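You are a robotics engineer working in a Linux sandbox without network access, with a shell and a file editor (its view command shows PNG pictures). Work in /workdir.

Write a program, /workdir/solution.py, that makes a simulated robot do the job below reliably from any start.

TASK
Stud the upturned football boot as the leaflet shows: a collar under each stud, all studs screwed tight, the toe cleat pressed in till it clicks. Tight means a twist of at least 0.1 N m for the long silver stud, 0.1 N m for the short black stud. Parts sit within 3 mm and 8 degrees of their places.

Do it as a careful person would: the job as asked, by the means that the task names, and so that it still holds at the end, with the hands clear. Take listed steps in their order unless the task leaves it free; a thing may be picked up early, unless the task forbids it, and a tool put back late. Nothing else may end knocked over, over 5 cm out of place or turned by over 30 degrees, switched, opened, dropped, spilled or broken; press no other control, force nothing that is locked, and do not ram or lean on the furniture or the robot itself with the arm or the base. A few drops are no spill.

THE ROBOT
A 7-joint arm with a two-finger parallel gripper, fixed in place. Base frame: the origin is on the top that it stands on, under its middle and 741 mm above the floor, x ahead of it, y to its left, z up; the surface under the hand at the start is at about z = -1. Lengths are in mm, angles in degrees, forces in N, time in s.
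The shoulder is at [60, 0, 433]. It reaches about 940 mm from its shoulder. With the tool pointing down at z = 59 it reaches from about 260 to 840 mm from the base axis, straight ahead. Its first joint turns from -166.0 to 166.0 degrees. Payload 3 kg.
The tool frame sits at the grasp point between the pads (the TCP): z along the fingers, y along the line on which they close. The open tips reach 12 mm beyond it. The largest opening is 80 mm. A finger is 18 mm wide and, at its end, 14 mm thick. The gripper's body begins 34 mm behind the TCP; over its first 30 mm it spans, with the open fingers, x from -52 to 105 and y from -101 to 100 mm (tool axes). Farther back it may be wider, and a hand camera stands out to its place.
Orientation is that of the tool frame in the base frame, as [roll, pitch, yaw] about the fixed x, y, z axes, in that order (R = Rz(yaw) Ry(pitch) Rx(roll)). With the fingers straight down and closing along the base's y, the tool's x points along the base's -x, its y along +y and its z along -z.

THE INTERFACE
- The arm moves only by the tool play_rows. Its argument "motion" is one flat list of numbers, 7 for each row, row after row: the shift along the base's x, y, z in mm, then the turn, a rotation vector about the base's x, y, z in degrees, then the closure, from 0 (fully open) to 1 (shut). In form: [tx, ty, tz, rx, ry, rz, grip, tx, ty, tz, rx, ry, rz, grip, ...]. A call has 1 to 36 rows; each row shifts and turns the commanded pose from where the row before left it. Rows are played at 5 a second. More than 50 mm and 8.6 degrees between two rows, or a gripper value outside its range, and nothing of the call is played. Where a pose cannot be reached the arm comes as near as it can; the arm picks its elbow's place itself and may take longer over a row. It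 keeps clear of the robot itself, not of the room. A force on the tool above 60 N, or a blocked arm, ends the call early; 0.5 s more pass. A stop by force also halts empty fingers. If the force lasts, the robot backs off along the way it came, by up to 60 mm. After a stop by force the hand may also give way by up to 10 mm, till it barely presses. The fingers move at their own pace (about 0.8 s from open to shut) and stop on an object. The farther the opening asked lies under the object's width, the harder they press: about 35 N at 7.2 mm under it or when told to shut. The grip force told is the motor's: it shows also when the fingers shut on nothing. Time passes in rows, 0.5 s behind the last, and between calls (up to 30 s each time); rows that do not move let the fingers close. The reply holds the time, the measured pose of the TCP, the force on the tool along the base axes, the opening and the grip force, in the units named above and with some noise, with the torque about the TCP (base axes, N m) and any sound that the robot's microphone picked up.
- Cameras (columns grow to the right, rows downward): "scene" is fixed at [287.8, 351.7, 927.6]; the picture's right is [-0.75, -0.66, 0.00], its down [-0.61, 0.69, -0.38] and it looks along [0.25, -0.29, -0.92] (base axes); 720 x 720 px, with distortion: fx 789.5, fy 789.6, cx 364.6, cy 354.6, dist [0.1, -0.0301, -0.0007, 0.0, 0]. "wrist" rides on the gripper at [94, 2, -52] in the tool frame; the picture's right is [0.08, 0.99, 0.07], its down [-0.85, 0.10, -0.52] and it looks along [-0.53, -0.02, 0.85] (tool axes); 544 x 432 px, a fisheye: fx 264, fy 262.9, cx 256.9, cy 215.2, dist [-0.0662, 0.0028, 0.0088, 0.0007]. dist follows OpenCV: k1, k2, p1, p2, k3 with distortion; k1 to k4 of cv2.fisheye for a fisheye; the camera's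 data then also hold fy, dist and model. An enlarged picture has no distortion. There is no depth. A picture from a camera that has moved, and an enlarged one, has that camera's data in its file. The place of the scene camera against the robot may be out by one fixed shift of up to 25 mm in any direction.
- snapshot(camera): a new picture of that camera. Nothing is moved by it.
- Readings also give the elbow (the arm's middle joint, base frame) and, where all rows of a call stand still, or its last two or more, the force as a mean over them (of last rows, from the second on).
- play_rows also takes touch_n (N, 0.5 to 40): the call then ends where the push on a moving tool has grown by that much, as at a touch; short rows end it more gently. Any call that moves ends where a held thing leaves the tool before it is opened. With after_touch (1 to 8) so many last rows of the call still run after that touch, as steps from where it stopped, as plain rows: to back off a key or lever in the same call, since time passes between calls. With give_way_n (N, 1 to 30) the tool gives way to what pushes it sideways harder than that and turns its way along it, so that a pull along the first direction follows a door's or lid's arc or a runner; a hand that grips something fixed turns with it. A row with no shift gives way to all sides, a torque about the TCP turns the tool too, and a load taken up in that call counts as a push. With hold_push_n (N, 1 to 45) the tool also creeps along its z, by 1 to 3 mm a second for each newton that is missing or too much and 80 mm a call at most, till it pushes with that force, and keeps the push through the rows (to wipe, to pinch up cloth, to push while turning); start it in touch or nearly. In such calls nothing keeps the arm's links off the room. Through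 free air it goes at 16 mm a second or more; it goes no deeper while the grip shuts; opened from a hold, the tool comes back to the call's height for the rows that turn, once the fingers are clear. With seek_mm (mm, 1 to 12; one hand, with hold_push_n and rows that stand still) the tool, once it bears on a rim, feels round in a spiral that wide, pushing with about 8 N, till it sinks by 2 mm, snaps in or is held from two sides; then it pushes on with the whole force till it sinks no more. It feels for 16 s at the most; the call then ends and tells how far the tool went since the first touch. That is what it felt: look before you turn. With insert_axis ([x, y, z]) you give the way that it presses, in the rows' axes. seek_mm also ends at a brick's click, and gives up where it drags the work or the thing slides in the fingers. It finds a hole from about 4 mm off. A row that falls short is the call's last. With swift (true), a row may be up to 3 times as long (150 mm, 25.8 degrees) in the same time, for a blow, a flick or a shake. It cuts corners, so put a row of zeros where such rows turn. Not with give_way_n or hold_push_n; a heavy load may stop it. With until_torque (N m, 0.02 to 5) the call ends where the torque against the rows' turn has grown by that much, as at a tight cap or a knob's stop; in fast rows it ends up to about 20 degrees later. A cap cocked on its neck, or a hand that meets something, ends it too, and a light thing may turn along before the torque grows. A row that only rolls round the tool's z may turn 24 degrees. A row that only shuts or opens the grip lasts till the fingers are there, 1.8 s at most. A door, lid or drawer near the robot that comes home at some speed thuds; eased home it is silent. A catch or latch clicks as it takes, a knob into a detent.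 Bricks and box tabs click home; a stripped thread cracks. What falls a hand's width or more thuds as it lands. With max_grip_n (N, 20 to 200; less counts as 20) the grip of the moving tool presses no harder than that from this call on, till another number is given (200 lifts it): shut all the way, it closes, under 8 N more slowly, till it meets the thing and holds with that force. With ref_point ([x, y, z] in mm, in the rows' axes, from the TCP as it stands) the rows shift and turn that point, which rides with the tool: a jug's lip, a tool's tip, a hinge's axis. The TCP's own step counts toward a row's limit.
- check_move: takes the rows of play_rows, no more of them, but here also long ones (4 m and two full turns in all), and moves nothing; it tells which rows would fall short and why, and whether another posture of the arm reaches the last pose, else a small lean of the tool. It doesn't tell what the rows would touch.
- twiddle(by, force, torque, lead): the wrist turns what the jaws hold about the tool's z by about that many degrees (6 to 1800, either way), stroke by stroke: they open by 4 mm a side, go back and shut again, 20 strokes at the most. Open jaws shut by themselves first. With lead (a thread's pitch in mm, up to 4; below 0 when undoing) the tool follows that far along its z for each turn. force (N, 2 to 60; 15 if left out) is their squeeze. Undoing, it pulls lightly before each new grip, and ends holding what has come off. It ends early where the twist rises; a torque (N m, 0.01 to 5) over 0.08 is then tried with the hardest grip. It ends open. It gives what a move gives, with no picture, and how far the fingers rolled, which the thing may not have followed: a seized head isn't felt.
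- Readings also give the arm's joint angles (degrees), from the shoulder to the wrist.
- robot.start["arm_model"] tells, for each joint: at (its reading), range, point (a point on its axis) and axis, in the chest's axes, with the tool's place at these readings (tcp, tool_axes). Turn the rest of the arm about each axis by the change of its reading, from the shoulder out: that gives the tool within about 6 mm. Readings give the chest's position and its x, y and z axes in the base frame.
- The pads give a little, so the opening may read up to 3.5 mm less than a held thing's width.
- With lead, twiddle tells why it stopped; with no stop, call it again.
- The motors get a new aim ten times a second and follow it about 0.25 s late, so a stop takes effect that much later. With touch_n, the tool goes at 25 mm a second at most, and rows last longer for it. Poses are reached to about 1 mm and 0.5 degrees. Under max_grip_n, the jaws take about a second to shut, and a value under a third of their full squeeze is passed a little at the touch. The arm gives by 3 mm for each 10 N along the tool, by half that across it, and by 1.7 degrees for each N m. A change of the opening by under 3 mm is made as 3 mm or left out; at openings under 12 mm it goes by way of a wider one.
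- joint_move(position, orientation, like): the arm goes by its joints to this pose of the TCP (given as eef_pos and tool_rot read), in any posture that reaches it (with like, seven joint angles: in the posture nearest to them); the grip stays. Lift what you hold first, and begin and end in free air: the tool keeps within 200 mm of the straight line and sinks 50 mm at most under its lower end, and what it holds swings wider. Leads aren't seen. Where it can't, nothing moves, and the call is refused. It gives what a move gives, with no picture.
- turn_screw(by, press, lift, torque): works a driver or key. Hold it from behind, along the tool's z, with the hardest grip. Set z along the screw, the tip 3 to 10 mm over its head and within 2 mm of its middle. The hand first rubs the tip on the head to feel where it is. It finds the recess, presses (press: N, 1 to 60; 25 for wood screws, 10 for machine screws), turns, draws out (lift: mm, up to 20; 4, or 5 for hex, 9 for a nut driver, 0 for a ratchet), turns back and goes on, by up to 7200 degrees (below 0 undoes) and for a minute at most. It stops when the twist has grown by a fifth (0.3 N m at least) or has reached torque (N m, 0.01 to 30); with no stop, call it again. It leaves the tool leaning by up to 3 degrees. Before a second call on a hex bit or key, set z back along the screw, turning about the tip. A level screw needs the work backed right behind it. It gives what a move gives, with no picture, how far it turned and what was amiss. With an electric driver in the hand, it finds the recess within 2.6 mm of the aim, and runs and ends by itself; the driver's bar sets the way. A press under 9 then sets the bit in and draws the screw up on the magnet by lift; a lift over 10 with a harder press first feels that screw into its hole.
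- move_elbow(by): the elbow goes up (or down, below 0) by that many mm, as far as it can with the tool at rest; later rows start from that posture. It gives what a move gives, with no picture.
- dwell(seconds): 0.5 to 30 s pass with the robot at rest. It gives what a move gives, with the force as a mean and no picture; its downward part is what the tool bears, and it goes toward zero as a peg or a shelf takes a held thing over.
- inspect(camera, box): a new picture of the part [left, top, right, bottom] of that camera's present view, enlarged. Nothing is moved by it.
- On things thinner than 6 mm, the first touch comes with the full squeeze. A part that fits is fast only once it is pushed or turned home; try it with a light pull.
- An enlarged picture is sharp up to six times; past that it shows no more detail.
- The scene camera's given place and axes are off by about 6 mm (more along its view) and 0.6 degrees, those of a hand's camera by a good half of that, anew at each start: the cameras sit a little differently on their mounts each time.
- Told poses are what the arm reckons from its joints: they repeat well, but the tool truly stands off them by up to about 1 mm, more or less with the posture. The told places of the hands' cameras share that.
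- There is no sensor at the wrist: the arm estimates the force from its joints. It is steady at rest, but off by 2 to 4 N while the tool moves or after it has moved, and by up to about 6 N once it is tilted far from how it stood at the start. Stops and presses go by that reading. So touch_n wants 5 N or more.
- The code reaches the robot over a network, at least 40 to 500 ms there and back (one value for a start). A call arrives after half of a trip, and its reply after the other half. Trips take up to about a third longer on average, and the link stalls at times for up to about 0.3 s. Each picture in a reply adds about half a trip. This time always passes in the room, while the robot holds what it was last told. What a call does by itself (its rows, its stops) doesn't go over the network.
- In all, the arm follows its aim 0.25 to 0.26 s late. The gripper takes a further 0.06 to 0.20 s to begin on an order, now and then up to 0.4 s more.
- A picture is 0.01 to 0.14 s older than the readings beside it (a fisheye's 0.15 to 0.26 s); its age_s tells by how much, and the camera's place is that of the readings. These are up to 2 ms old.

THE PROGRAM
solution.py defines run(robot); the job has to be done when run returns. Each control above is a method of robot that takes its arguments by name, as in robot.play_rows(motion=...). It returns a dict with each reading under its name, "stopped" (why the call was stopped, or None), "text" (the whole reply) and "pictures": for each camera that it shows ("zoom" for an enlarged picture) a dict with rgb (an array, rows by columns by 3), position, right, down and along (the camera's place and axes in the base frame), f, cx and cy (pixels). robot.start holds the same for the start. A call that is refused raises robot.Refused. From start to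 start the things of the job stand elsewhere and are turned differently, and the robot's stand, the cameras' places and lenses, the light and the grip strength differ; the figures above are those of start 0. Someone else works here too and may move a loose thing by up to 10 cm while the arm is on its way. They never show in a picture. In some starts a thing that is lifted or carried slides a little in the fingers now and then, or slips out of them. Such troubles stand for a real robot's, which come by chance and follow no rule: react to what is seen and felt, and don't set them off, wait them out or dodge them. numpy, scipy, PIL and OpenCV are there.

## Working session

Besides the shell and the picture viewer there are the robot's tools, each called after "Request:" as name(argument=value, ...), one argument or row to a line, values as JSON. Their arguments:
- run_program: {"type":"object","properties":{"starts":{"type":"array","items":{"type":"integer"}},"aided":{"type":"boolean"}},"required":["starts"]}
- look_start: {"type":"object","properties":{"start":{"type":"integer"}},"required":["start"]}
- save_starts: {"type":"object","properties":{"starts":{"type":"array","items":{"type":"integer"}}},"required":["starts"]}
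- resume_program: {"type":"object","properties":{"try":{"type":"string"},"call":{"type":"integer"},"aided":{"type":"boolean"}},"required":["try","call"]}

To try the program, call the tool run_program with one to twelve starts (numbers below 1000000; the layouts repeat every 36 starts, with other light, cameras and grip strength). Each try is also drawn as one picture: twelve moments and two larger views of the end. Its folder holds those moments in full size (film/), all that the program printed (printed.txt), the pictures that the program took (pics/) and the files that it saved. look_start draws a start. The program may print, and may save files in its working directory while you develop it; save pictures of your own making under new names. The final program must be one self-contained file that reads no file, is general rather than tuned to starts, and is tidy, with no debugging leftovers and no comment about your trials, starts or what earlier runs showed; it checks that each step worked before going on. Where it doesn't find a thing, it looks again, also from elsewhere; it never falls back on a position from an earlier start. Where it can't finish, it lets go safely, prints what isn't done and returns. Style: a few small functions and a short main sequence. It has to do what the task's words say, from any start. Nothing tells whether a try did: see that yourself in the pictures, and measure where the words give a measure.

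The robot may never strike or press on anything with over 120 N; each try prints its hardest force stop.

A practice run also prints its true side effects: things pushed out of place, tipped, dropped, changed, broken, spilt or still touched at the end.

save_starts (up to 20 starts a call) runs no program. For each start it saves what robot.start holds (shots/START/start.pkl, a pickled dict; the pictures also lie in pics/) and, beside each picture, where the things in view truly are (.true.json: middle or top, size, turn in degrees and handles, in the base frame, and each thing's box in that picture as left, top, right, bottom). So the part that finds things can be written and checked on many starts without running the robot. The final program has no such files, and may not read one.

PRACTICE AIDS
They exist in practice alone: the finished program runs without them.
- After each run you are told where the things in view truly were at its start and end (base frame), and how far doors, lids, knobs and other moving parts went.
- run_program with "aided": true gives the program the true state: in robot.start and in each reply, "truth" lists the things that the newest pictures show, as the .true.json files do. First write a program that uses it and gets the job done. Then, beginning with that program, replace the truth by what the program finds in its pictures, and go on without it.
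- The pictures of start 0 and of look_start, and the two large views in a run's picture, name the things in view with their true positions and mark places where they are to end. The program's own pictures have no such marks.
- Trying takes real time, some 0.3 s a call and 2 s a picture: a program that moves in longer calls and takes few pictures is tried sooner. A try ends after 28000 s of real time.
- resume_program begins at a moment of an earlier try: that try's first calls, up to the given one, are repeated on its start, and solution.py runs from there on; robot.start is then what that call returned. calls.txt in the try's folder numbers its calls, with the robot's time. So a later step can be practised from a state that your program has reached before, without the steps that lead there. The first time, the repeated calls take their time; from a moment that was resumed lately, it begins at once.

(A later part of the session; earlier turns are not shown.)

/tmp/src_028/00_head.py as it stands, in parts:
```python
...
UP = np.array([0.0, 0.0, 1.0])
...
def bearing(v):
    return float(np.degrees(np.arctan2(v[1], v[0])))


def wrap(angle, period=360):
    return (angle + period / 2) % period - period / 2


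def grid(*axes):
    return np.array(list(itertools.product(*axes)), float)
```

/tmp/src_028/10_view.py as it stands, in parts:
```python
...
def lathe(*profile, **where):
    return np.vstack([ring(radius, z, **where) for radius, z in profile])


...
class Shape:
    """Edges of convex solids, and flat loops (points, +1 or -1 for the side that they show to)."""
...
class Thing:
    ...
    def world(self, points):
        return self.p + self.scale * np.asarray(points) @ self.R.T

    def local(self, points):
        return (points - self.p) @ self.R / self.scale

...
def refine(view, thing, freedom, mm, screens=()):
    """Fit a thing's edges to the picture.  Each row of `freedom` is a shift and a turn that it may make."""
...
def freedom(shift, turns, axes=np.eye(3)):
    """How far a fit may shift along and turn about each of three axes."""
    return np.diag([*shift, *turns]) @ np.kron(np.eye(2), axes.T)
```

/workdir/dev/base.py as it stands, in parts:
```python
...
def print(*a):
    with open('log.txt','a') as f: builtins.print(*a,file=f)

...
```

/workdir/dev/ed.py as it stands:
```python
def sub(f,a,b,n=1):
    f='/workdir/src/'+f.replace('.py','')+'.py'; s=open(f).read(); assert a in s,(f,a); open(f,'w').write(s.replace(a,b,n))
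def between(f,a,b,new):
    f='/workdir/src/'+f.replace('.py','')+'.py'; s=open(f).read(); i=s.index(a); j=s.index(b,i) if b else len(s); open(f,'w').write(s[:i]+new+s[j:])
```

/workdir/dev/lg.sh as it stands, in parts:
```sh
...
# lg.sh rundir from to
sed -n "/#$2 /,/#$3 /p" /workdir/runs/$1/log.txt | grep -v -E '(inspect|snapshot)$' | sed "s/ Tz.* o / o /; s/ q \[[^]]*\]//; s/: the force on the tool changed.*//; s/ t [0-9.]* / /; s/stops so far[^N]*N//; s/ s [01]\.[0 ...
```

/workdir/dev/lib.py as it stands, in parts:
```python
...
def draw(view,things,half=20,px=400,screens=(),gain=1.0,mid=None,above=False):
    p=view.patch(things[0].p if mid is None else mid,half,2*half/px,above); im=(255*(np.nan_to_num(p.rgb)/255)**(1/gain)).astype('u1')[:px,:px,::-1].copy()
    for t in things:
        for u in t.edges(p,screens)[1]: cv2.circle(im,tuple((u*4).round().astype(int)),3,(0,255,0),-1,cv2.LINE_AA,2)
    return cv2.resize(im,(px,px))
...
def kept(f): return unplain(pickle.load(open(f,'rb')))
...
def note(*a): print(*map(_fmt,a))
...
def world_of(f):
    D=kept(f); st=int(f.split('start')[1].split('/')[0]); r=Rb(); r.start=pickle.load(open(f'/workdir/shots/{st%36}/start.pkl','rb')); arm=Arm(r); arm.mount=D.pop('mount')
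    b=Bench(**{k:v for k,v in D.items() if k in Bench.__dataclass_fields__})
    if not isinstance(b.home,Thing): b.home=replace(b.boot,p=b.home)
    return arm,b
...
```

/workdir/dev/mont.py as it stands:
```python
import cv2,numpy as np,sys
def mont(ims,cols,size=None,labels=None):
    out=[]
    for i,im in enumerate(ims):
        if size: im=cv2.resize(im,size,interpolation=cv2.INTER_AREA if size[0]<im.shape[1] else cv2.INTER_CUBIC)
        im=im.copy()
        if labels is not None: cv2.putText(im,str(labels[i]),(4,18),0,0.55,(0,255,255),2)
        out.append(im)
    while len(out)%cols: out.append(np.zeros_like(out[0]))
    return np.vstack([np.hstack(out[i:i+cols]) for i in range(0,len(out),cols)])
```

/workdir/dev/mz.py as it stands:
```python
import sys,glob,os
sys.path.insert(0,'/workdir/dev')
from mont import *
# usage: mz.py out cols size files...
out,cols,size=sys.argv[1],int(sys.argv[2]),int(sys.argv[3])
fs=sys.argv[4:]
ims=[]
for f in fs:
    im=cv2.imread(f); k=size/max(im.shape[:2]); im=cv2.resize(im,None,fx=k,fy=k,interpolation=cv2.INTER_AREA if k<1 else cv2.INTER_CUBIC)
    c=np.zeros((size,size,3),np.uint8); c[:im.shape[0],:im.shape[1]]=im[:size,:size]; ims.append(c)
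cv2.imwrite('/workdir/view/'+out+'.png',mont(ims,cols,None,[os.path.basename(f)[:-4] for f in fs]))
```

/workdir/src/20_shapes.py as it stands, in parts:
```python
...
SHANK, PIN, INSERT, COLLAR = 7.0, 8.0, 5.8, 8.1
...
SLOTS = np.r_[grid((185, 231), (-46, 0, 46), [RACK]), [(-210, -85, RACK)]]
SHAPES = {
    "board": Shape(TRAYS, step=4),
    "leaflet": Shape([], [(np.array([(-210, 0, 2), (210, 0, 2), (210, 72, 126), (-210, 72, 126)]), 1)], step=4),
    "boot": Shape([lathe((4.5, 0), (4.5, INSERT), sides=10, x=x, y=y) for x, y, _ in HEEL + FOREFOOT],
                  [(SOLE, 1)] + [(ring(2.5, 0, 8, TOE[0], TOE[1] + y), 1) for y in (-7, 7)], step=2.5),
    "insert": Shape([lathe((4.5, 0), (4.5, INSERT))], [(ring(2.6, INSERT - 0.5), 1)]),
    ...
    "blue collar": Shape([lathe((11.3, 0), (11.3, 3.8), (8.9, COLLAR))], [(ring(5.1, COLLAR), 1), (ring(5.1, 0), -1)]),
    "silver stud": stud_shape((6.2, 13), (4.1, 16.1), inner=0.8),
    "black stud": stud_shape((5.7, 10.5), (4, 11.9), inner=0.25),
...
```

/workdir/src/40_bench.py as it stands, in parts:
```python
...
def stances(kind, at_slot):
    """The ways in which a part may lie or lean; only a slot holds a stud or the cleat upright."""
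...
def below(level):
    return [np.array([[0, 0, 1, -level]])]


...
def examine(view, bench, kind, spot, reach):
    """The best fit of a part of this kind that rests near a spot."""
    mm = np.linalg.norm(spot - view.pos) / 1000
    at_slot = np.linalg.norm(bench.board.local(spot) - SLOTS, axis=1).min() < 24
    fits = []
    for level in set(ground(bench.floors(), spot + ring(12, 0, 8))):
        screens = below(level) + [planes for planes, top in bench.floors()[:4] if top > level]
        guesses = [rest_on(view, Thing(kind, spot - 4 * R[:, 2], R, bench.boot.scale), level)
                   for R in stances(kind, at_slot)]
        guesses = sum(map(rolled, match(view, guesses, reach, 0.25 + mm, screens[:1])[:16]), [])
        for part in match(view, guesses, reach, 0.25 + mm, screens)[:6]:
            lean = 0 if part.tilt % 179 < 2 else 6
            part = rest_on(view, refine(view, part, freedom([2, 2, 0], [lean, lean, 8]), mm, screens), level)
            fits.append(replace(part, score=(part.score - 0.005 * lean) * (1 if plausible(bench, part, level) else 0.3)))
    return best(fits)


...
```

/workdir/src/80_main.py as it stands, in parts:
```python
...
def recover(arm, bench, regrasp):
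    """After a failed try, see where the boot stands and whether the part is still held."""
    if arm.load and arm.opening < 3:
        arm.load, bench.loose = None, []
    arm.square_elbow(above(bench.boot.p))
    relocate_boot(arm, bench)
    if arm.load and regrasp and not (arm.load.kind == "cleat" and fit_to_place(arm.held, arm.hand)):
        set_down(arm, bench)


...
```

View /workdir/view/a.png

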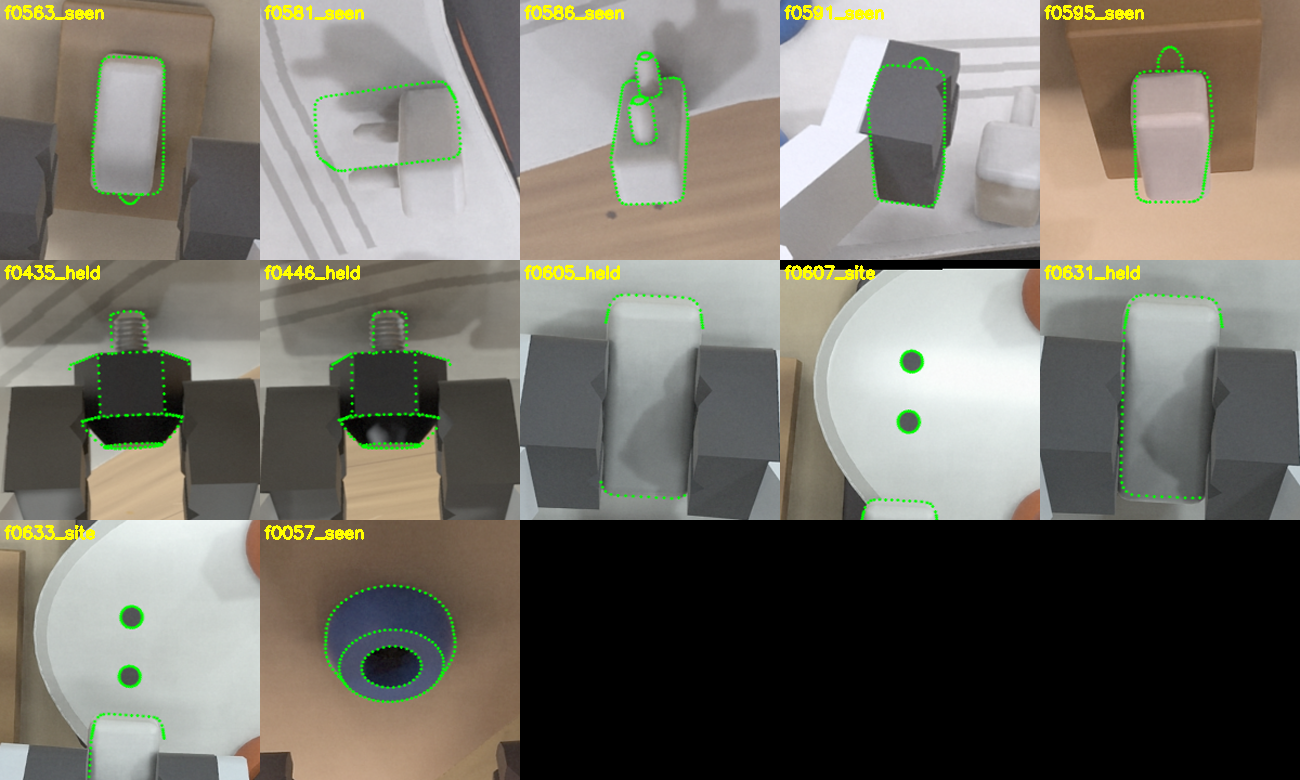

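```bash
cd /workdir/dev && cat > e9.py <<'E'
from ed import *
sub('40_bench','for R in stances(kind, at_slot)]','for R in bench.board.R @ stances(kind, at_slot)]')
sub('80_main','arm.opening < 3:','arm.opening < arm.span - 5:')
E
python3 e9.py; cat > t_cl.py <<'E'
from lib import *
import re
num=lambda b:int(re.findall(r'\d+',b)[-1]); ims=[]
for d in sorted(glob.glob(f'/workdir/runs/02[89]_*')):
  for f in sorted(glob.glob(d+'/f0[4-7]*_seen.pkl')):
    D=kept(f); n=num(f); t=D['things'][0]
    if t.kind!='cleat': continue
    arm,bench=world_of(max(glob.glob(d+'/state*.pkl'),key=num))
    p=examine(D['view'],bench,t.kind,bench.board.world(SLOTS[-1]+4*UP),12)
    note(f[-24:],t.score,p.score,p.tilt,wrap(bearing(p.R[:,0])-bearing(bench.board.R[:,0])-90,180),bench.board.local(p.p)); ims.append(draw(D['view'],[p],18,240,below(p.p[2]),mid=p.middle)); break
cv2.imwrite('/workdir/view/a.png',mont(ims,6,None,['']*len(ims)))
E
python3 t_cl.py; grep -o '"name": "white toe cleat"[^}]*' ../shots/7/pics/000_scene.true.json
```

```text
8_start11/f0598_seen.pkl 0.97 0.97 0.00 0.05 [-211.41  -85.43  -98.5 ]
8_start12/f0637_seen.pkl 0.66 0.68 0.00 2.23 [-211.56  -85.54  -98.5 ]
8_start17/f0610_seen.pkl 0.91 0.91 0.00 -0.02 [-210.83  -85.44  -98.5 ]
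8_start20/f0587_seen.pkl 0.99 0.99 0.00 -0.19 [-211.27  -84.3   -98.5 ]
8_start22/f0602_seen.pkl 0.73 0.76 0.00 0.14 [-208.1   -84.25  -98.5 ]
8_start29/f0565_seen.pkl 0.54 0.98 0.00 -0.54 [-210.41  -85.09  -98.5 ]
8_start31/f0581_seen.pkl 0.81 0.77 0.00 -0.36 [-211.63  -85.44  -98.5 ]
8_start33/f0514_seen.pkl 0.64 0.89 0.00 4.06 [-208.95  -84.64  -98.5 ]
29_start1/f0595_seen.pkl 0.41 0.88 0.00 0.35 [-208.74  -84.44  -98.5 ]
9_start12/f0601_seen.pkl 0.94 0.94 0.00 2.30 [-211.43  -85.09  -98.5 ]
9_start17/f0591_seen.pkl 0.78 0.78 0.00 -0.89 [-217.92  -84.4   -98.5 ]
29_start2/f0497_seen.pkl 0.96 0.96 0.00 2.52 [-210.86  -84.6   -98.5 ]
9_start21/f0552_seen.pkl 0.98 0.98 0.00 -1.07 [-211.36  -85.66  -98.5 ]
29_start3/f0589_seen.pkl 0.82 0.85 0.00 -1.72 [-208.31  -86.13  -98.5 ]
29_start4/f0563_seen.pkl 0.60 0.63 0.00 -0.05 [-211.02  -86.03  -98.5 ]
29_start5/f0580_seen.pkl 0.98 0.98 0.00 4.28 [-207.6   -94.57  -98.5 ]
29_start6/f0503_seen.pkl 0.96 0.96 0.00 -0.20 [-210.22  -82.95  -98.5 ]
29_start8/f0555_seen.pkl 0.94 0.94 0.00 -0.03 [-211.38  -84.02  -98.5 ]
29_start9/f0516_seen.pkl 0.78 0.85 0.00 0.16 [-208.99  -82.96  -98.5 ]
"name": "white toe cleat", "centre": [181.0, 500.0, 24.0], "size": [13.0, 28.0, 22.0], "yaw": 90.0, "tilt": 0, "foot_top_z": [13.0, 35.0], "box": [223, 498, 240, 523]
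```

View /workdir/view/a.png

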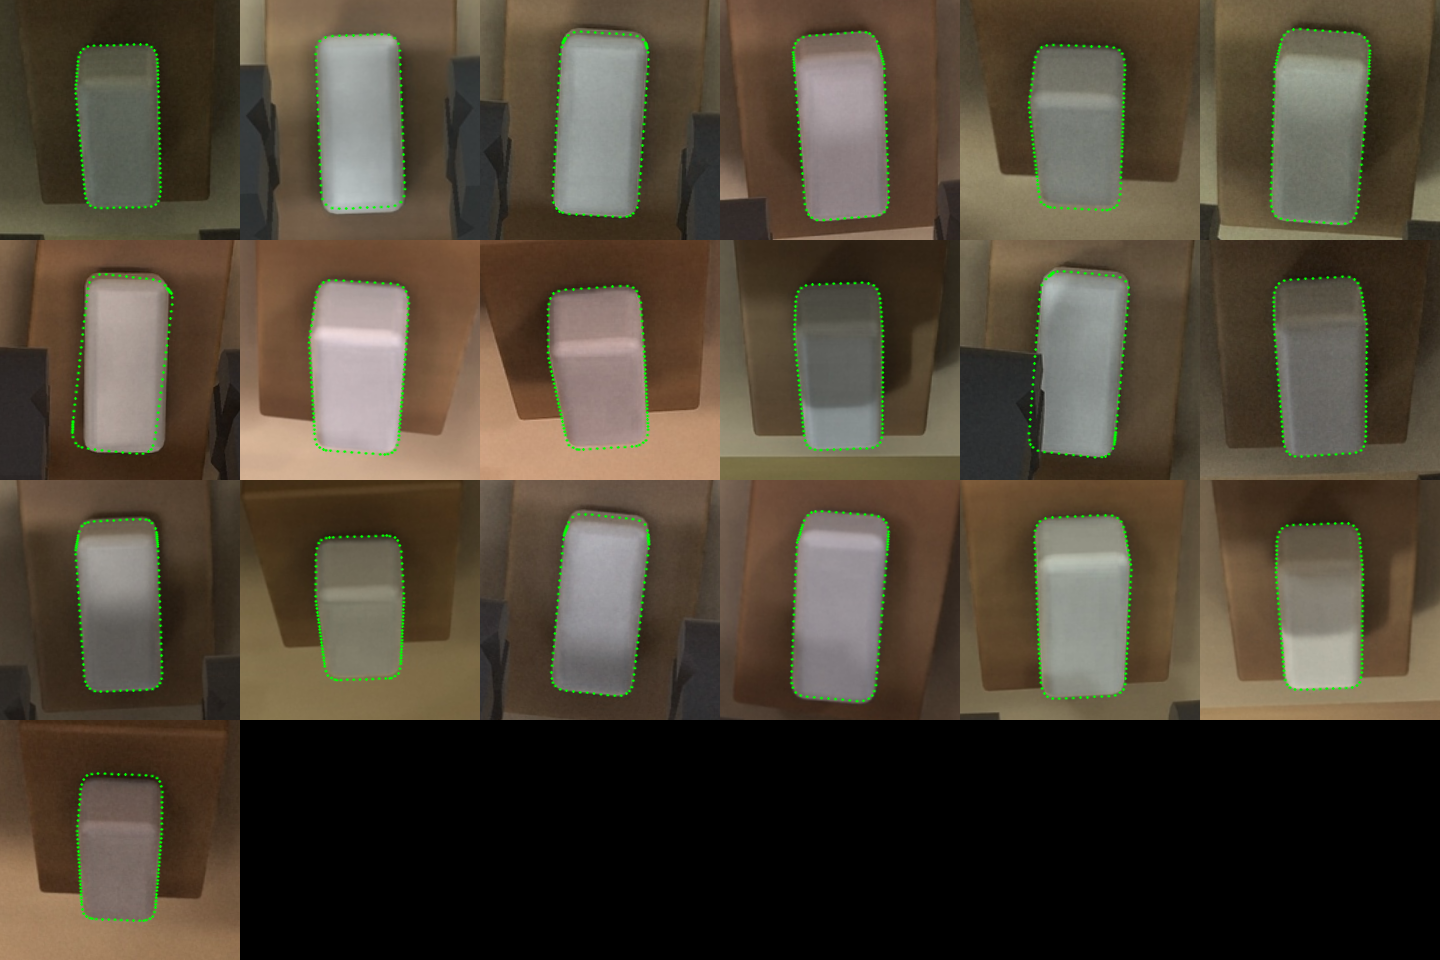

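```bash
cd /workdir/dev && cat > t_cl2.py <<'E'
from lib import *
import re
num=lambda b:int(re.findall(r'\d+',b)[-1]); data=[]
for d in sorted(glob.glob(f'/workdir/runs/02[89]_*')):
  for f in sorted(glob.glob(d+'/f0[4-7]*_seen.pkl')):
    D=kept(f); n=num(f); t=D['things'][0]
    if t.kind!='cleat': continue
    arm,bench=world_of(max(glob.glob(d+'/state*.pkl'),key=num))
    data.append((D['view'],examine(D['view'],bench,t.kind,bench.board.world(SLOTS[-1]+4*UP),12))); break
def shape(L,W,H,r,z0=0):
    a=np.radians([15,55,90]); c=[(r*np.sin(t),z0+r-r*np.cos(t)) for t in a]; c+= [(x,H+z0-z) for x,z in c[::-1]]
    body=np.vstack([lathe(*c,sides=12,x=x,y=y) for x,y in grid((r-L/2,L/2-r),(r-W/2,W/2-r))])
    return Shape([body, *(lathe((1.2, -PIN), (2.1, 2 - PIN), (2.1, 0), sides=16, x=x) for x in (-7, 7))])
def ev():
    return np.array([refine(v,refine(v,p,freedom([2,2,0],[0,0,8]),.2,below(p.p[2])),freedom([2,2,0],[0,0,8]),.07,below(p.p[2])).score for v,p in data])
print('now',ev().mean())
for P in [(26,12,12,2),(26,12,12,1.5),(26,12,12,2.5),(26,12,12,3),(26,12,11.5,2),(26,12,11,2),(25.6,12,12,2),(26,12.4,12,2),(26,11.6,12,2),(26.4,12,12,2.5),(26,12,12,2,.5)]:
    SHAPES['cleat']=shape(*P); s=ev(); print(P,s.mean().round(3),np.sort(s)[:5])
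E
OMP_NUM_THREADS=1 python3 t_cl2.py
```

```text
now 0.7839131016224907
(26, 12, 12, 2) 0.745 [0.5  0.56 0.56 0.57 0.57]
(26, 12, 12, 1.5) 0.631 [0.42 0.45 0.46 0.47 0.5 ]
(26, 12, 12, 2.5) 0.852 [0.56 0.74 0.77 0.77 0.78]
(26, 12, 12, 3) 0.699 [0.57 0.6  0.63 0.63 0.64]
(26, 12, 11.5, 2) 0.917 [0.73 0.75 0.81 0.82 0.84]
(26, 12, 11, 2) 0.807 [0.33 0.68 0.68 0.69 0.73]
(25.6, 12, 12, 2) 0.839 [0.59 0.62 0.71 0.72 0.73]
(26, 12.4, 12, 2) 0.694 [0.51 0.55 0.56 0.57 0.58]
(26, 11.6, 12, 2) 0.692 [0.53 0.55 0.56 0.57 0.6 ]
(26.4, 12, 12, 2.5) 0.798 [0.47 0.58 0.63 0.71 0.75]
(26, 12, 12, 2, 0.5) 0.888 [0.66 0.71 0.77 0.82 0.82]
```

```bash
cd /workdir/dev && sed -i 's/^for P in .*/for P in [(26,12,11.4,1.6),(26,12,11.3,2),(26,12,11.6,2.2),(26,12,11.5,2.3),(26,12,11.2,1.5),(26,12,11,1.5),(26,12,11,2,.5),(26,12,11.5,2,.3),(26,12,11.3,2,.3),(26,12,12,2,.8),(25.8,12,11.5,2),(26,12.15,11.5,2),(26,11.85,11.5,2)]:/' t_cl2.py; OMP_NUM_THREADS=1 python3 t_cl2.py; grep -h pressed ../runs/02[89]*/log.txt | tr '\n' ';'; grep -h -E "gauge <cleat|offer cleat" ../runs/029*/log.txt | sed 's/\[[^]]*\] yaw/yaw/; s/ s [01]\.[0-9]*//'
```

```text
now 0.7839131016224907
(26, 12, 11.4, 1.6) 0.792 [0.56 0.57 0.67 0.68 0.7 ]
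(26, 12, 11.3, 2) 0.893 [0.39 0.75 0.75 0.8  0.87]
(26, 12, 11.6, 2.2) 0.906 [0.71 0.77 0.81 0.82 0.86]
(26, 12, 11.5, 2.3) 0.833 [0.56 0.63 0.71 0.71 0.78]
(26, 12, 11.2, 1.5) 0.82 [0.56 0.63 0.7  0.74 0.78]
(26, 12, 11, 1.5) 0.883 [0.75 0.75 0.78 0.81 0.84]
(26, 12, 11, 2, 0.5) 0.7 [0.52 0.54 0.54 0.54 0.56]
(26, 12, 11.5, 2, 0.3) 0.895 [0.41 0.67 0.75 0.81 0.89]
(26, 12, 11.3, 2, 0.3) 0.861 [0.34 0.67 0.79 0.8  0.82]
(26, 12, 12, 2, 0.8) 0.919 [0.69 0.74 0.82 0.84 0.85]
(25.8, 12, 11.5, 2) 0.885 [0.57 0.73 0.74 0.78 0.82]
(26, 12.15, 11.5, 2) 0.914 [0.73 0.75 0.75 0.81 0.83]
(26, 11.85, 11.5, 2) 0.844 [0.69 0.74 0.75 0.75 0.76]
pressed 0.33 ;pressed -1.17  snap;pressed -0.99  snap;pressed -1.18  snap;pressed -0.42  thud;pressed -1.12  thud snap;pressed -0.85  snap;pressed -1.26  snap;pressed -0.03  thud;pressed -1.03  thud snap;pressed -0.82  snap;pressed -1.00  snap;pressed 0.33 ;pressed -1.07  snap;pressed -0.64  snap;pressed 0.08 ;pressed -0.32 ;pressed -1.12  snap;pressed -0.39  snap;pressed -0.93  snap;pressed -1.36  snap;pressed 0.11 ;pressed -0.09  snap;gauge <cleat yaw -84.7 tilt 1.1 sc 0.90> in hand [-2.4   0.07 15.44] was [-2.55 -0.48 15.07] slant 18.66 20.00
offer cleat 0 before [ 0.04 -0.25 10.81] after [-0.13  0.04  0.71] sunk 7.78
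gauge <cleat yaw 97.0 tilt 0.9 sc 0.78> in hand [-0.4  -0.31 13.5 ] was [-0.08 -0.12 13.1 ] slant -0.84 -0.00
offer cleat 0 before [ 0.33 -0.03  9.31] after [-0.37  0.04  0.8 ] sunk 7.07
gauge <cleat yaw -89.3 tilt 11.0 sc 0.68> in hand [-6.71  0.14 14.  ] was [-8.38 -0.03 13.42] slant 33.95 45.00
offer cleat 0 before [-0.03 -0.14 10.74] after [-0.03 -0.14 10.64] sunk -2.44
offer cleat 0.80 before [ 0.77  0.25 10.64] after [ 0.87  0.35 10.44] sunk -2.24
offer cleat -0.80 before [-1.    0.09 10.75] after [-1.03  0.19 10.74] sunk -2.54
gauge <cleat yaw -90.1 tilt 0.7 sc 0.67> in hand [-8.88  0.63 15.23] was [-6.71  0.14 14.  ] slant 34.48 33.95
offer cleat 0 before [-0.02 -0.45  9.51] after [-0.12 -0.25  8.31] sunk -0.11
offer cleat 0.80 before [ 0.58  0.15 10.51] after [ 1.01 -0.31  1.02] sunk 7.18
gauge <cleat yaw 133.4 tilt 1.9 sc 0.83> in hand [-0.81 -0.19 13.76] was [-0.38 -0.45 13.36] slant 3.21 5.10
offer cleat 0 before [0.25 0.2  9.62] after [0.24 0.34 0.82] sunk 7.43
gauge <cleat yaw -44.3 tilt 1.3 sc 0.94> in hand [-3.92  0.07 15.44] was [-3.8   0.01 14.95] slant 25.99 24.80
offer cleat 0 before [-0.06 -0.23  9.99] after [-0.27 -0.29  0.39] sunk 7.16
gauge <cleat yaw 89.1 tilt 17.5 sc 0.70> in hand [ 1.78 -0.29 15.54] was [ 2.11 -0.38 15.18] slant -17.56 -14.80
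offer cleat 0 before [-0.27  0.24  8.95] after [0.23 0.15 1.15] sunk 6.67
gauge <cleat yaw 91.4 tilt 0.5 sc 0.96> in hand [-4.09  0.28 16.17] was [-3.45  0.03 15.68] slant 24.66 24.80
offer cleat 0 before [-0.2  -0.15 10.3 ] after [-0.04  0.04  0.71] sunk 7.54
gauge <cleat yaw 94.7 tilt 2.4 sc 0.87> in hand [-0.27  0.01 13.99] was [-0.09 -0.11 13.92] slant 2.69 4.90
offer cleat 0 before [-0.11 -0.08  9.21] after [0.12 0.2  0.91] sunk 7.57
gauge <cleat yaw 133.2 tilt 0.4 sc 0.71> in hand [-1.88  0.09 14.9 ] was [-0.95 -0.14 14.07] slant 4.78 4.80
offer cleat 0 before [0.17 0.05 9.3 ] after [-0.01 -0.17  0.4 ] sunk 7.37
gauge <cleat yaw 92.1 tilt 12.4 sc 0.82> in hand [ 1.28 -0.12 14.89] was [ 1.47  0.58 14.23] slant -12.44 -10.10
offer cleat 0 before [0.32 0.16 8.78] after [-0.27  0.39  0.58] sunk 6.94
```

```bash
cd /workdir && grep -h "gauge" runs/029_start8/log.txt | sed 's/.* sc //; s/>.*//' | tr '\n' ' '; sed -n '/fit_part cleat/,$p' runs/029_start5/log.txt | grep -v '^  #' | sed "s/ s [01]\.[0-9]*//" | head -22;  sed -n '/#105 /,/#460 /p' runs/029_start7/log.txt | grep -v '^  #' | sed "s/ s [01]\.[0-9]*//; s/silver stud/S/" | cut -c1-170 | head -60;  python3 dev/mz.py a 6 220 $(ls runs/029_start7/f0[1-4]*_seen.png | head -18)
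```

```text
0.70 0.66 0.59 0.65 0.70 0.65 0.77 0.78 0.58 0.67 0.22 0.27 0.38 0.81 0.71 ===== fit_part cleat [112.20, -4, 0] 0
make_room [ 2.07 64.71 -0.  ] False
relocate <boot [479.78 192.03 119.8 ] yaw -3.0 tilt 0.0 sc 0.57> [-2.56 -4.05  0.  ]
board <board [484.27 187.85 119.8 ] yaw -4.1 tilt 0.0 sc 0.64> [0.04 0.01 0.  ]
make_room [ 5.27 38.5  -0.  ] False
relocate <boot [481.26 217.51 119.8 ] yaw -2.1 tilt 0.0 sc 0.59> [-0.02 -4.62  0.  ]
board <board [484.13 187.7  119.8 ] yaw -4.1 tilt 0.0 sc 0.56> [-0.08 -0.15  0.  ]
make_room [ 5.45 12.86 -0.  ] False
relocate <boot [481.38 222.14 119.8 ] yaw -1.4 tilt 0.0 sc 0.66> [-0.09 -8.29  0.  ]
board <board [484.54 195.27 119.8 ] yaw -4.6 tilt 0.0 sc 0.52> [-0.21  7.19  0.  ]
make_room [20.59  7.48 -0.  ] False
relocate <boot [481.64 222.28 119.8 ] yaw -1.3 tilt 0.0 sc 0.68> [ 0.21 -7.35  0.  ]
board <board [484.2  195.33 119.8 ] yaw -4.7 tilt 0.0 sc 0.52> [-0.33  0.03  0.  ]
make_room [20.34  7.37 -0.  ] False
relocate <boot [482.15 224.86 119.8 ] yaw -0.4 tilt 0.0 sc 0.68> [ 0.39 -4.81  0.  ]
board <board [484.4  195.34 119.8 ] yaw -4.7 tilt 0.0 sc 0.51> [-0.14  0.05  0.  ]
make_room [20.01  4.39 -0.  ] False
relocate <boot [501.83 225.58 119.8 ] yaw 0.4 tilt 0.0 sc 0.60> [-0.32  0.58  0.  ]
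board <board [484.76 194.81 119.8 ] yaw -4.3 tilt 0.0 sc 0.42> [ 0.25 -0.43  0.  ]
plan <cleat [261.89 123.77  18.12] yaw 89.3 tilt 0.0 sc 0.94> heading -91.07 pitch 20.00 slant 20.00 room 9.73
seen <cleat [263.1  115.15  18.12] yaw 89.7 tilt 0.0 sc 0.98> [-232.08 -105.79  -94.5 ]
placing -90.00 24.80 0.00
gauge <blue collar [237.96 312.68 129.34] yaw 41.0 tilt 1.6 sc 0.76> in hand [-2.47  0.1  13.02] was [-3.55 -0.4  13.22] slant 8.38 10.00
sight <insert [225.15 378.12 129.  ] yaw 0.4 tilt 0.0 sc 0.79> [-0.98 -0.01  0.  ] slid 0.13 0.64
offer blue collar 0 before [-0.04  0.22  8.16] after [-0.21  0.04  0.36] sunk 5.89
===== check_flat blue collar [-90, -20, 0] 0
misplacement <blue collar [226.09 378.08 129.  ] yaw -0.0 tilt 0.0 sc 0.85> 0.76
===== fit_part S [-90, 20, 0] 0
plan <S [273.78  64.56  31.99] yaw -58.3 tilt 85.5 sc 0.61> heading -151.05 pitch 35.00 slant 35.00 room 5.72
seen <S [273.88  65.64  32.34] yaw -60.9 tilt 92.0 sc 0.65> [202.25  19.13 -89.81]
set_down heading 165.00 pitch 0.00 slant -153.86
seen <S [228.26 366.95 136.37] yaw -46.7 tilt 56.6 sc 0.11> [-78.89 -20.47   9.04]
seen <S [238.91 318.25 138.21] yaw -104.3 tilt 89.4 sc 0.57> [-35.4  -11.6    8.59]
plan <S [238.91 318.25 138.21] yaw -104.3 tilt 89.4 sc 0.57> heading 74.88 pitch 65.00 slant -24.39 room 8.57
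seen <S [217.54 333.53 146.35] yaw -26.6 tilt 180.0 sc 0.39> [-48.7  -27.44  12.1 ]
TROUBLE the S is not where it was
===== fit_part S [-90, 20, 0] 1
relocate <boot [247.77 280.24 129.  ] yaw -89.4 tilt 0.0 sc 0.75> [0.98 0.16 0.  ]
make_room leeway
plan <S [318.66 -20.09  17.61] yaw -81.3 tilt 91.4 sc 0.46> heading 9.33 pitch -25.00 slant 155.00 room 21.80
seen <S [309.71 -25.35  17.7 ] yaw 102.2 tilt 91.4 sc 0.60> [ 283.4    58.71 -103.35]
set_down heading 165.00 pitch -25.00 slant 139.99
seen <S [238.31 321.56 138.49] yaw -109.1 tilt 91.8 sc 0.64> [-39.4  -12.35   8.68]
plan <S [238.31 321.56 138.49] yaw -109.1 tilt 91.8 sc 0.64> heading 71.44 pitch 65.00 slant -26.78 room 10.42
seen <S [238.92 322.91 138.62] yaw -108.3 tilt 92.6 sc 0.45> [-40.56 -11.8    8.74]
TROUBLE the fingers do not get down round the S
===== fit_part S [-90, 20, 0] 2
relocate <boot [247.73 280.2  129.  ] yaw -89.4 tilt 0.0 sc 0.76> [ 0.32 -0.16  0.  ]
plan <S [238.92 322.91 138.62] yaw -108.3 tilt 92.6 sc 0.45> heading 72.65 pitch 0.00 slant -92.62 room 29.16
seen <S [240.27 322.23 138.21] yaw -106.6 tilt 89.2 sc 0.66> [-39.94 -10.45   8.61]
set_down heading 75.00 pitch 0.00 slant -88.98
seen <S [233.17 313.59 138.48] yaw -106.3 tilt 91.7 sc 0.64> [-31.87 -17.14   8.68]
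plan <S [233.17 313.59 138.48] yaw -106.3 tilt 91.7 sc 0.64> heading -105.79 pitch 0.00 slant 91.73 room 29.19
seen <S [232.32 314.82 138.28] yaw -104.7 tilt 90.4 sc 0.56> [-32.96 -17.94   8.58]
set_down heading -105.00 pitch 0.00 slant 90.35
seen <S [227.99 367.7  136.56] yaw -47.2 tilt 57.7 sc 0.11> [-80.14 -20.92   9.16]
seen <S [237.81 313.05 138.23] yaw -104.1 tilt 90.1 sc 0.57> [-31.24 -12.87   8.56]
plan <S [237.81 313.05 138.23] yaw -104.1 tilt 90.1 sc 0.57> heading 75.48 pitch 25.00 slant -65.08 room 28.59
seen <S [237.26 313.48 138.21] yaw -104.5 tilt 89.9 sc 0.65> [-31.68 -13.36   8.56]
set_down heading 75.00 pitch 30.00 slant -64.80
seen <S [228.49 367.56 136.42] yaw -46.8 tilt 58.0 sc 0.11> [-80.19 -20.51   9.  ]
seen <S [237.23 313.26 138.21] yaw -104.1 tilt 89.9 sc 0.59> [-31.45 -13.41   8.55]
plan <S [237.23 313.26 138.21] yaw -104.1 tilt 89.9 sc 0.59> heading 75.40 pitch -25.00 slant -114.94 room 19.62
seen <S [189.38 347.11 137.02] yaw -15.1 tilt 89.9 sc 0.05> [-58.38 -54.71   7.45]
TROUBLE the S is not where it was
===== fit_part S [-90, 20, 0] 3
```

View /workdir/view/a.png

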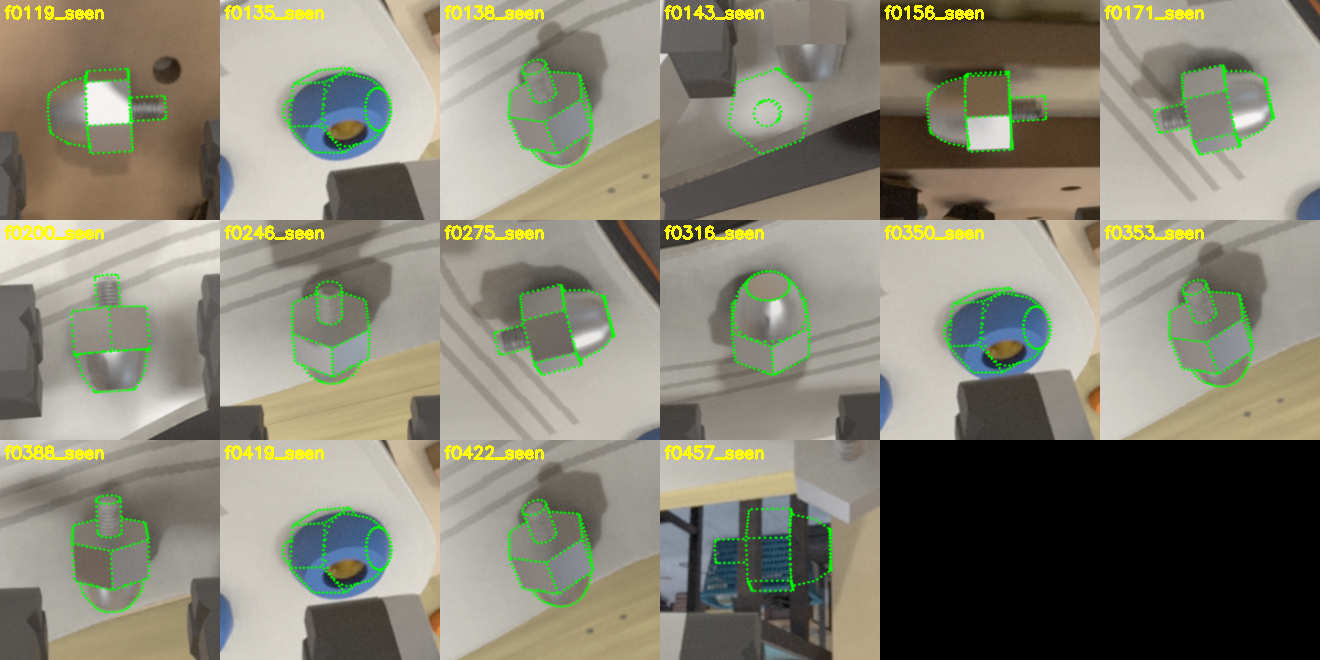

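```bash
cd /workdir && sed -n '/#194 /,/#214 /p' runs/029_start7/log.txt | sed "s/ Tz.* o / o /; s/: the force on the tool changed.*//" | cut -c1-220; grep -c . runs/029_start7/log.txt; sed -n '/#489 /,/#547 /p' runs/029_start5/log.txt | grep "touch_n': 35" -B1 | sed "s/ Tz.* o / o /; s/: the force on the tool changed.*//" | cut -c1-200
```

```text
  #194 check_move would fall short: row 5, 6, 7 (row 5: the arm would meet the robot's body; short by 0.0 mm and 4.0 degrees; another posture of the arm reaches the last pose)
  #195 check_move would fall short: row 5, 6, 7 (row 5: the arm would meet the robot's body; short by 0.0 mm and 3.0 degrees; another posture of the arm reaches the last pose)
  #196 check_move would fall short: row 5, 6 (row 5: the arm would meet the robot's body; short by 2.0 mm and 20.0 degrees; another posture of the arm reaches the last pose)
  #197 check_move every row is in reach
plan <silver stud [238.31 321.56 138.49] yaw -109.1 tilt 91.8 s 1.0780 sc 0.64> heading 71.44 pitch 65.00 slant -26.78 room 10.42
  #198 play22  t 454.40 [224.9,325.2,213.4] [179.5,-64.8,-17.7] F [-1.4,0.0,2.3] o 27.60 q [99,14,-11,149,-66,68,-18]
  #199 play6  t 456.30 [226.0,325.3,173.2] [179.9,-64.8,-18.1] F [-3.5,-0.3,2.8] o 27.60 q [98,22,-10,147,-67,65,-14]
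  #200 inspect
seen <silver stud [238.92 322.91 138.62] yaw -108.3 tilt 92.6 s 1.0780 sc 0.45> [-40.56 -11.8    8.74]
  #201 check_move would fall short: row 7, 8, 9 (row 7: joint 1, 7 at its end (1 is at the shoulder); short by 1.0 mm and 4.0 degrees; another posture of the arm reaches the last pose)
  #202 check_move would fall short: row 7, 8, 9 (row 7: joint 1, 7 at its end (1 is at the shoulder); short by 1.0 mm and 3.0 degrees; another posture of the arm reaches the last pose)
  #203 check_move would fall short: row 7, 8, 9 (row 7: the arm would meet the robot's body; short by 0.0 mm and 5.0 degrees; another posture of the arm reaches the last pose)
  #204 check_move would fall short: row 8, 9 (row 8: the arm would meet the robot's body; short by 0.0 mm and 12.0 degrees; another posture of the arm reaches the last pose)
  #205 check_move would fall short: row 8, 9 (row 8: joint 1, 7 at its end (1 is at the shoulder); short by 2.0 mm and 17.0 degrees; another posture of the arm reaches the last pose)
  #206 check_move would fall short: row 8, 9 (row 8: joint 2, 7 at its end (1 is at the shoulder); short by 2.0 mm and 22.0 degrees; no clear posture reaches the last pose from here; it does with the tool turned by [-10.
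  #207 check_move would fall short: row 8, 9 (row 8: the arm would meet the robot's body; short by 0.0 mm and 22.0 degrees; another posture of the arm reaches the last pose)
  #208 check_move would fall short: row 7, 8, 9 (row 7: the arm would meet the robot's body; short by 0.0 mm and 6.0 degrees; another posture of the arm reaches the last pose)
  #209 check_move would fall short: row 7, 8, 9 (row 7: joint 1, 7 at its end (1 is at the shoulder); short by 2.0 mm and 7.0 degrees; no clear posture reaches the last pose from here; it does with the tool turned by [-9
  #210 check_move would fall short: row 7, 8, 9 (row 7: the arm would meet the robot's body; short by 0.0 mm and 9.0 degrees; another posture of the arm reaches the last pose)
  #211 check_move every row is in reach
  #212 play1  t 460.70 [226.3,326.1,165.2] [179.9,-65.1,-16.8] F [-1.9,-0.7,2.7] o 27.60 q [98,23,-10,146,-69,65,-13]
  #213 play6 {'touch_n': 6} t 462.90 [226.1,326.5,149.4] [179.9,-65.1,-16.8] F [-1.6,-0.8,2.8] o 27.60 q [98,26,-10,145,-69,64,-11] stopped in row 6
TROUBLE the fingers do not get down round the silver stud
===== fit_part silver stud [-90, 20, 0] 2
  #214 play27  t 469.00 [248.1,280.5,259.4] [-179.9,-2.0,-123.9] F [0.3,-0.5,1.4] o 27.60 q [88,-19,-36,165,-20,34,14]
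783
  #493 play5 {'touch_n': 6} t 1659.30 [476.4,100.3,120.4] [179.7,-0.1,-104.2] F [0.5,-1.4,-0.3] o 30.40 q [8,23,4,148,-9,10,-56]
  #494 play15 {'touch_n': 35} t 1663.00 [478.5,142.1,121.1] [-179.8,0.0,-104.6] F [-4.9,-5.8,4.2] o 30.00 q [13,24,4,146,-9,11,-50]
--
  #507 play5 {'touch_n': 6} t 1686.50 [476.7,127.3,120.4] [180.0,0.0,-103.0] F [-1.0,-2.1,-0.7] o 30.40 q [9,23,5,147,-12,10,-51]
  #508 play15 {'touch_n': 35} t 1690.10 [477.8,167.7,121.1] [180.0,-0.1,-103.2] F [-2.5,-5.2,3.7] o 30.20 q [15,24,5,144,-10,12,-48]
--
  #521 play5 {'touch_n': 6} t 1713.30 [478.9,151.7,120.1] [-180.0,0.0,-102.1] F [-0.1,-0.6,-0.2] o 30.40 q [12,24,6,145,-12,12,-49]
  #522 play9 {'touch_n': 35} t 1715.80 [479.5,172.8,120.1] [-180.0,-0.2,-103.0] F [-0.5,-13.6,2.5] o 30.40 q [14,25,6,143,-12,12,-46]
--
  #536 play4 {'touch_n': 6} t 1738.90 [480.0,156.9,119.8] [-179.9,0.0,-101.5] F [0.4,-0.6,-1.2] o 30.40 q [11,24,7,144,-14,12,-47]
  #537 play7 {'touch_n': 35} t 1741.00 [480.4,172.3,119.6] [-179.9,-0.1,-102.5] F [-0.6,-13.7,1.3] o 30.40 q [13,25,7,143,-14,12,-45]
```

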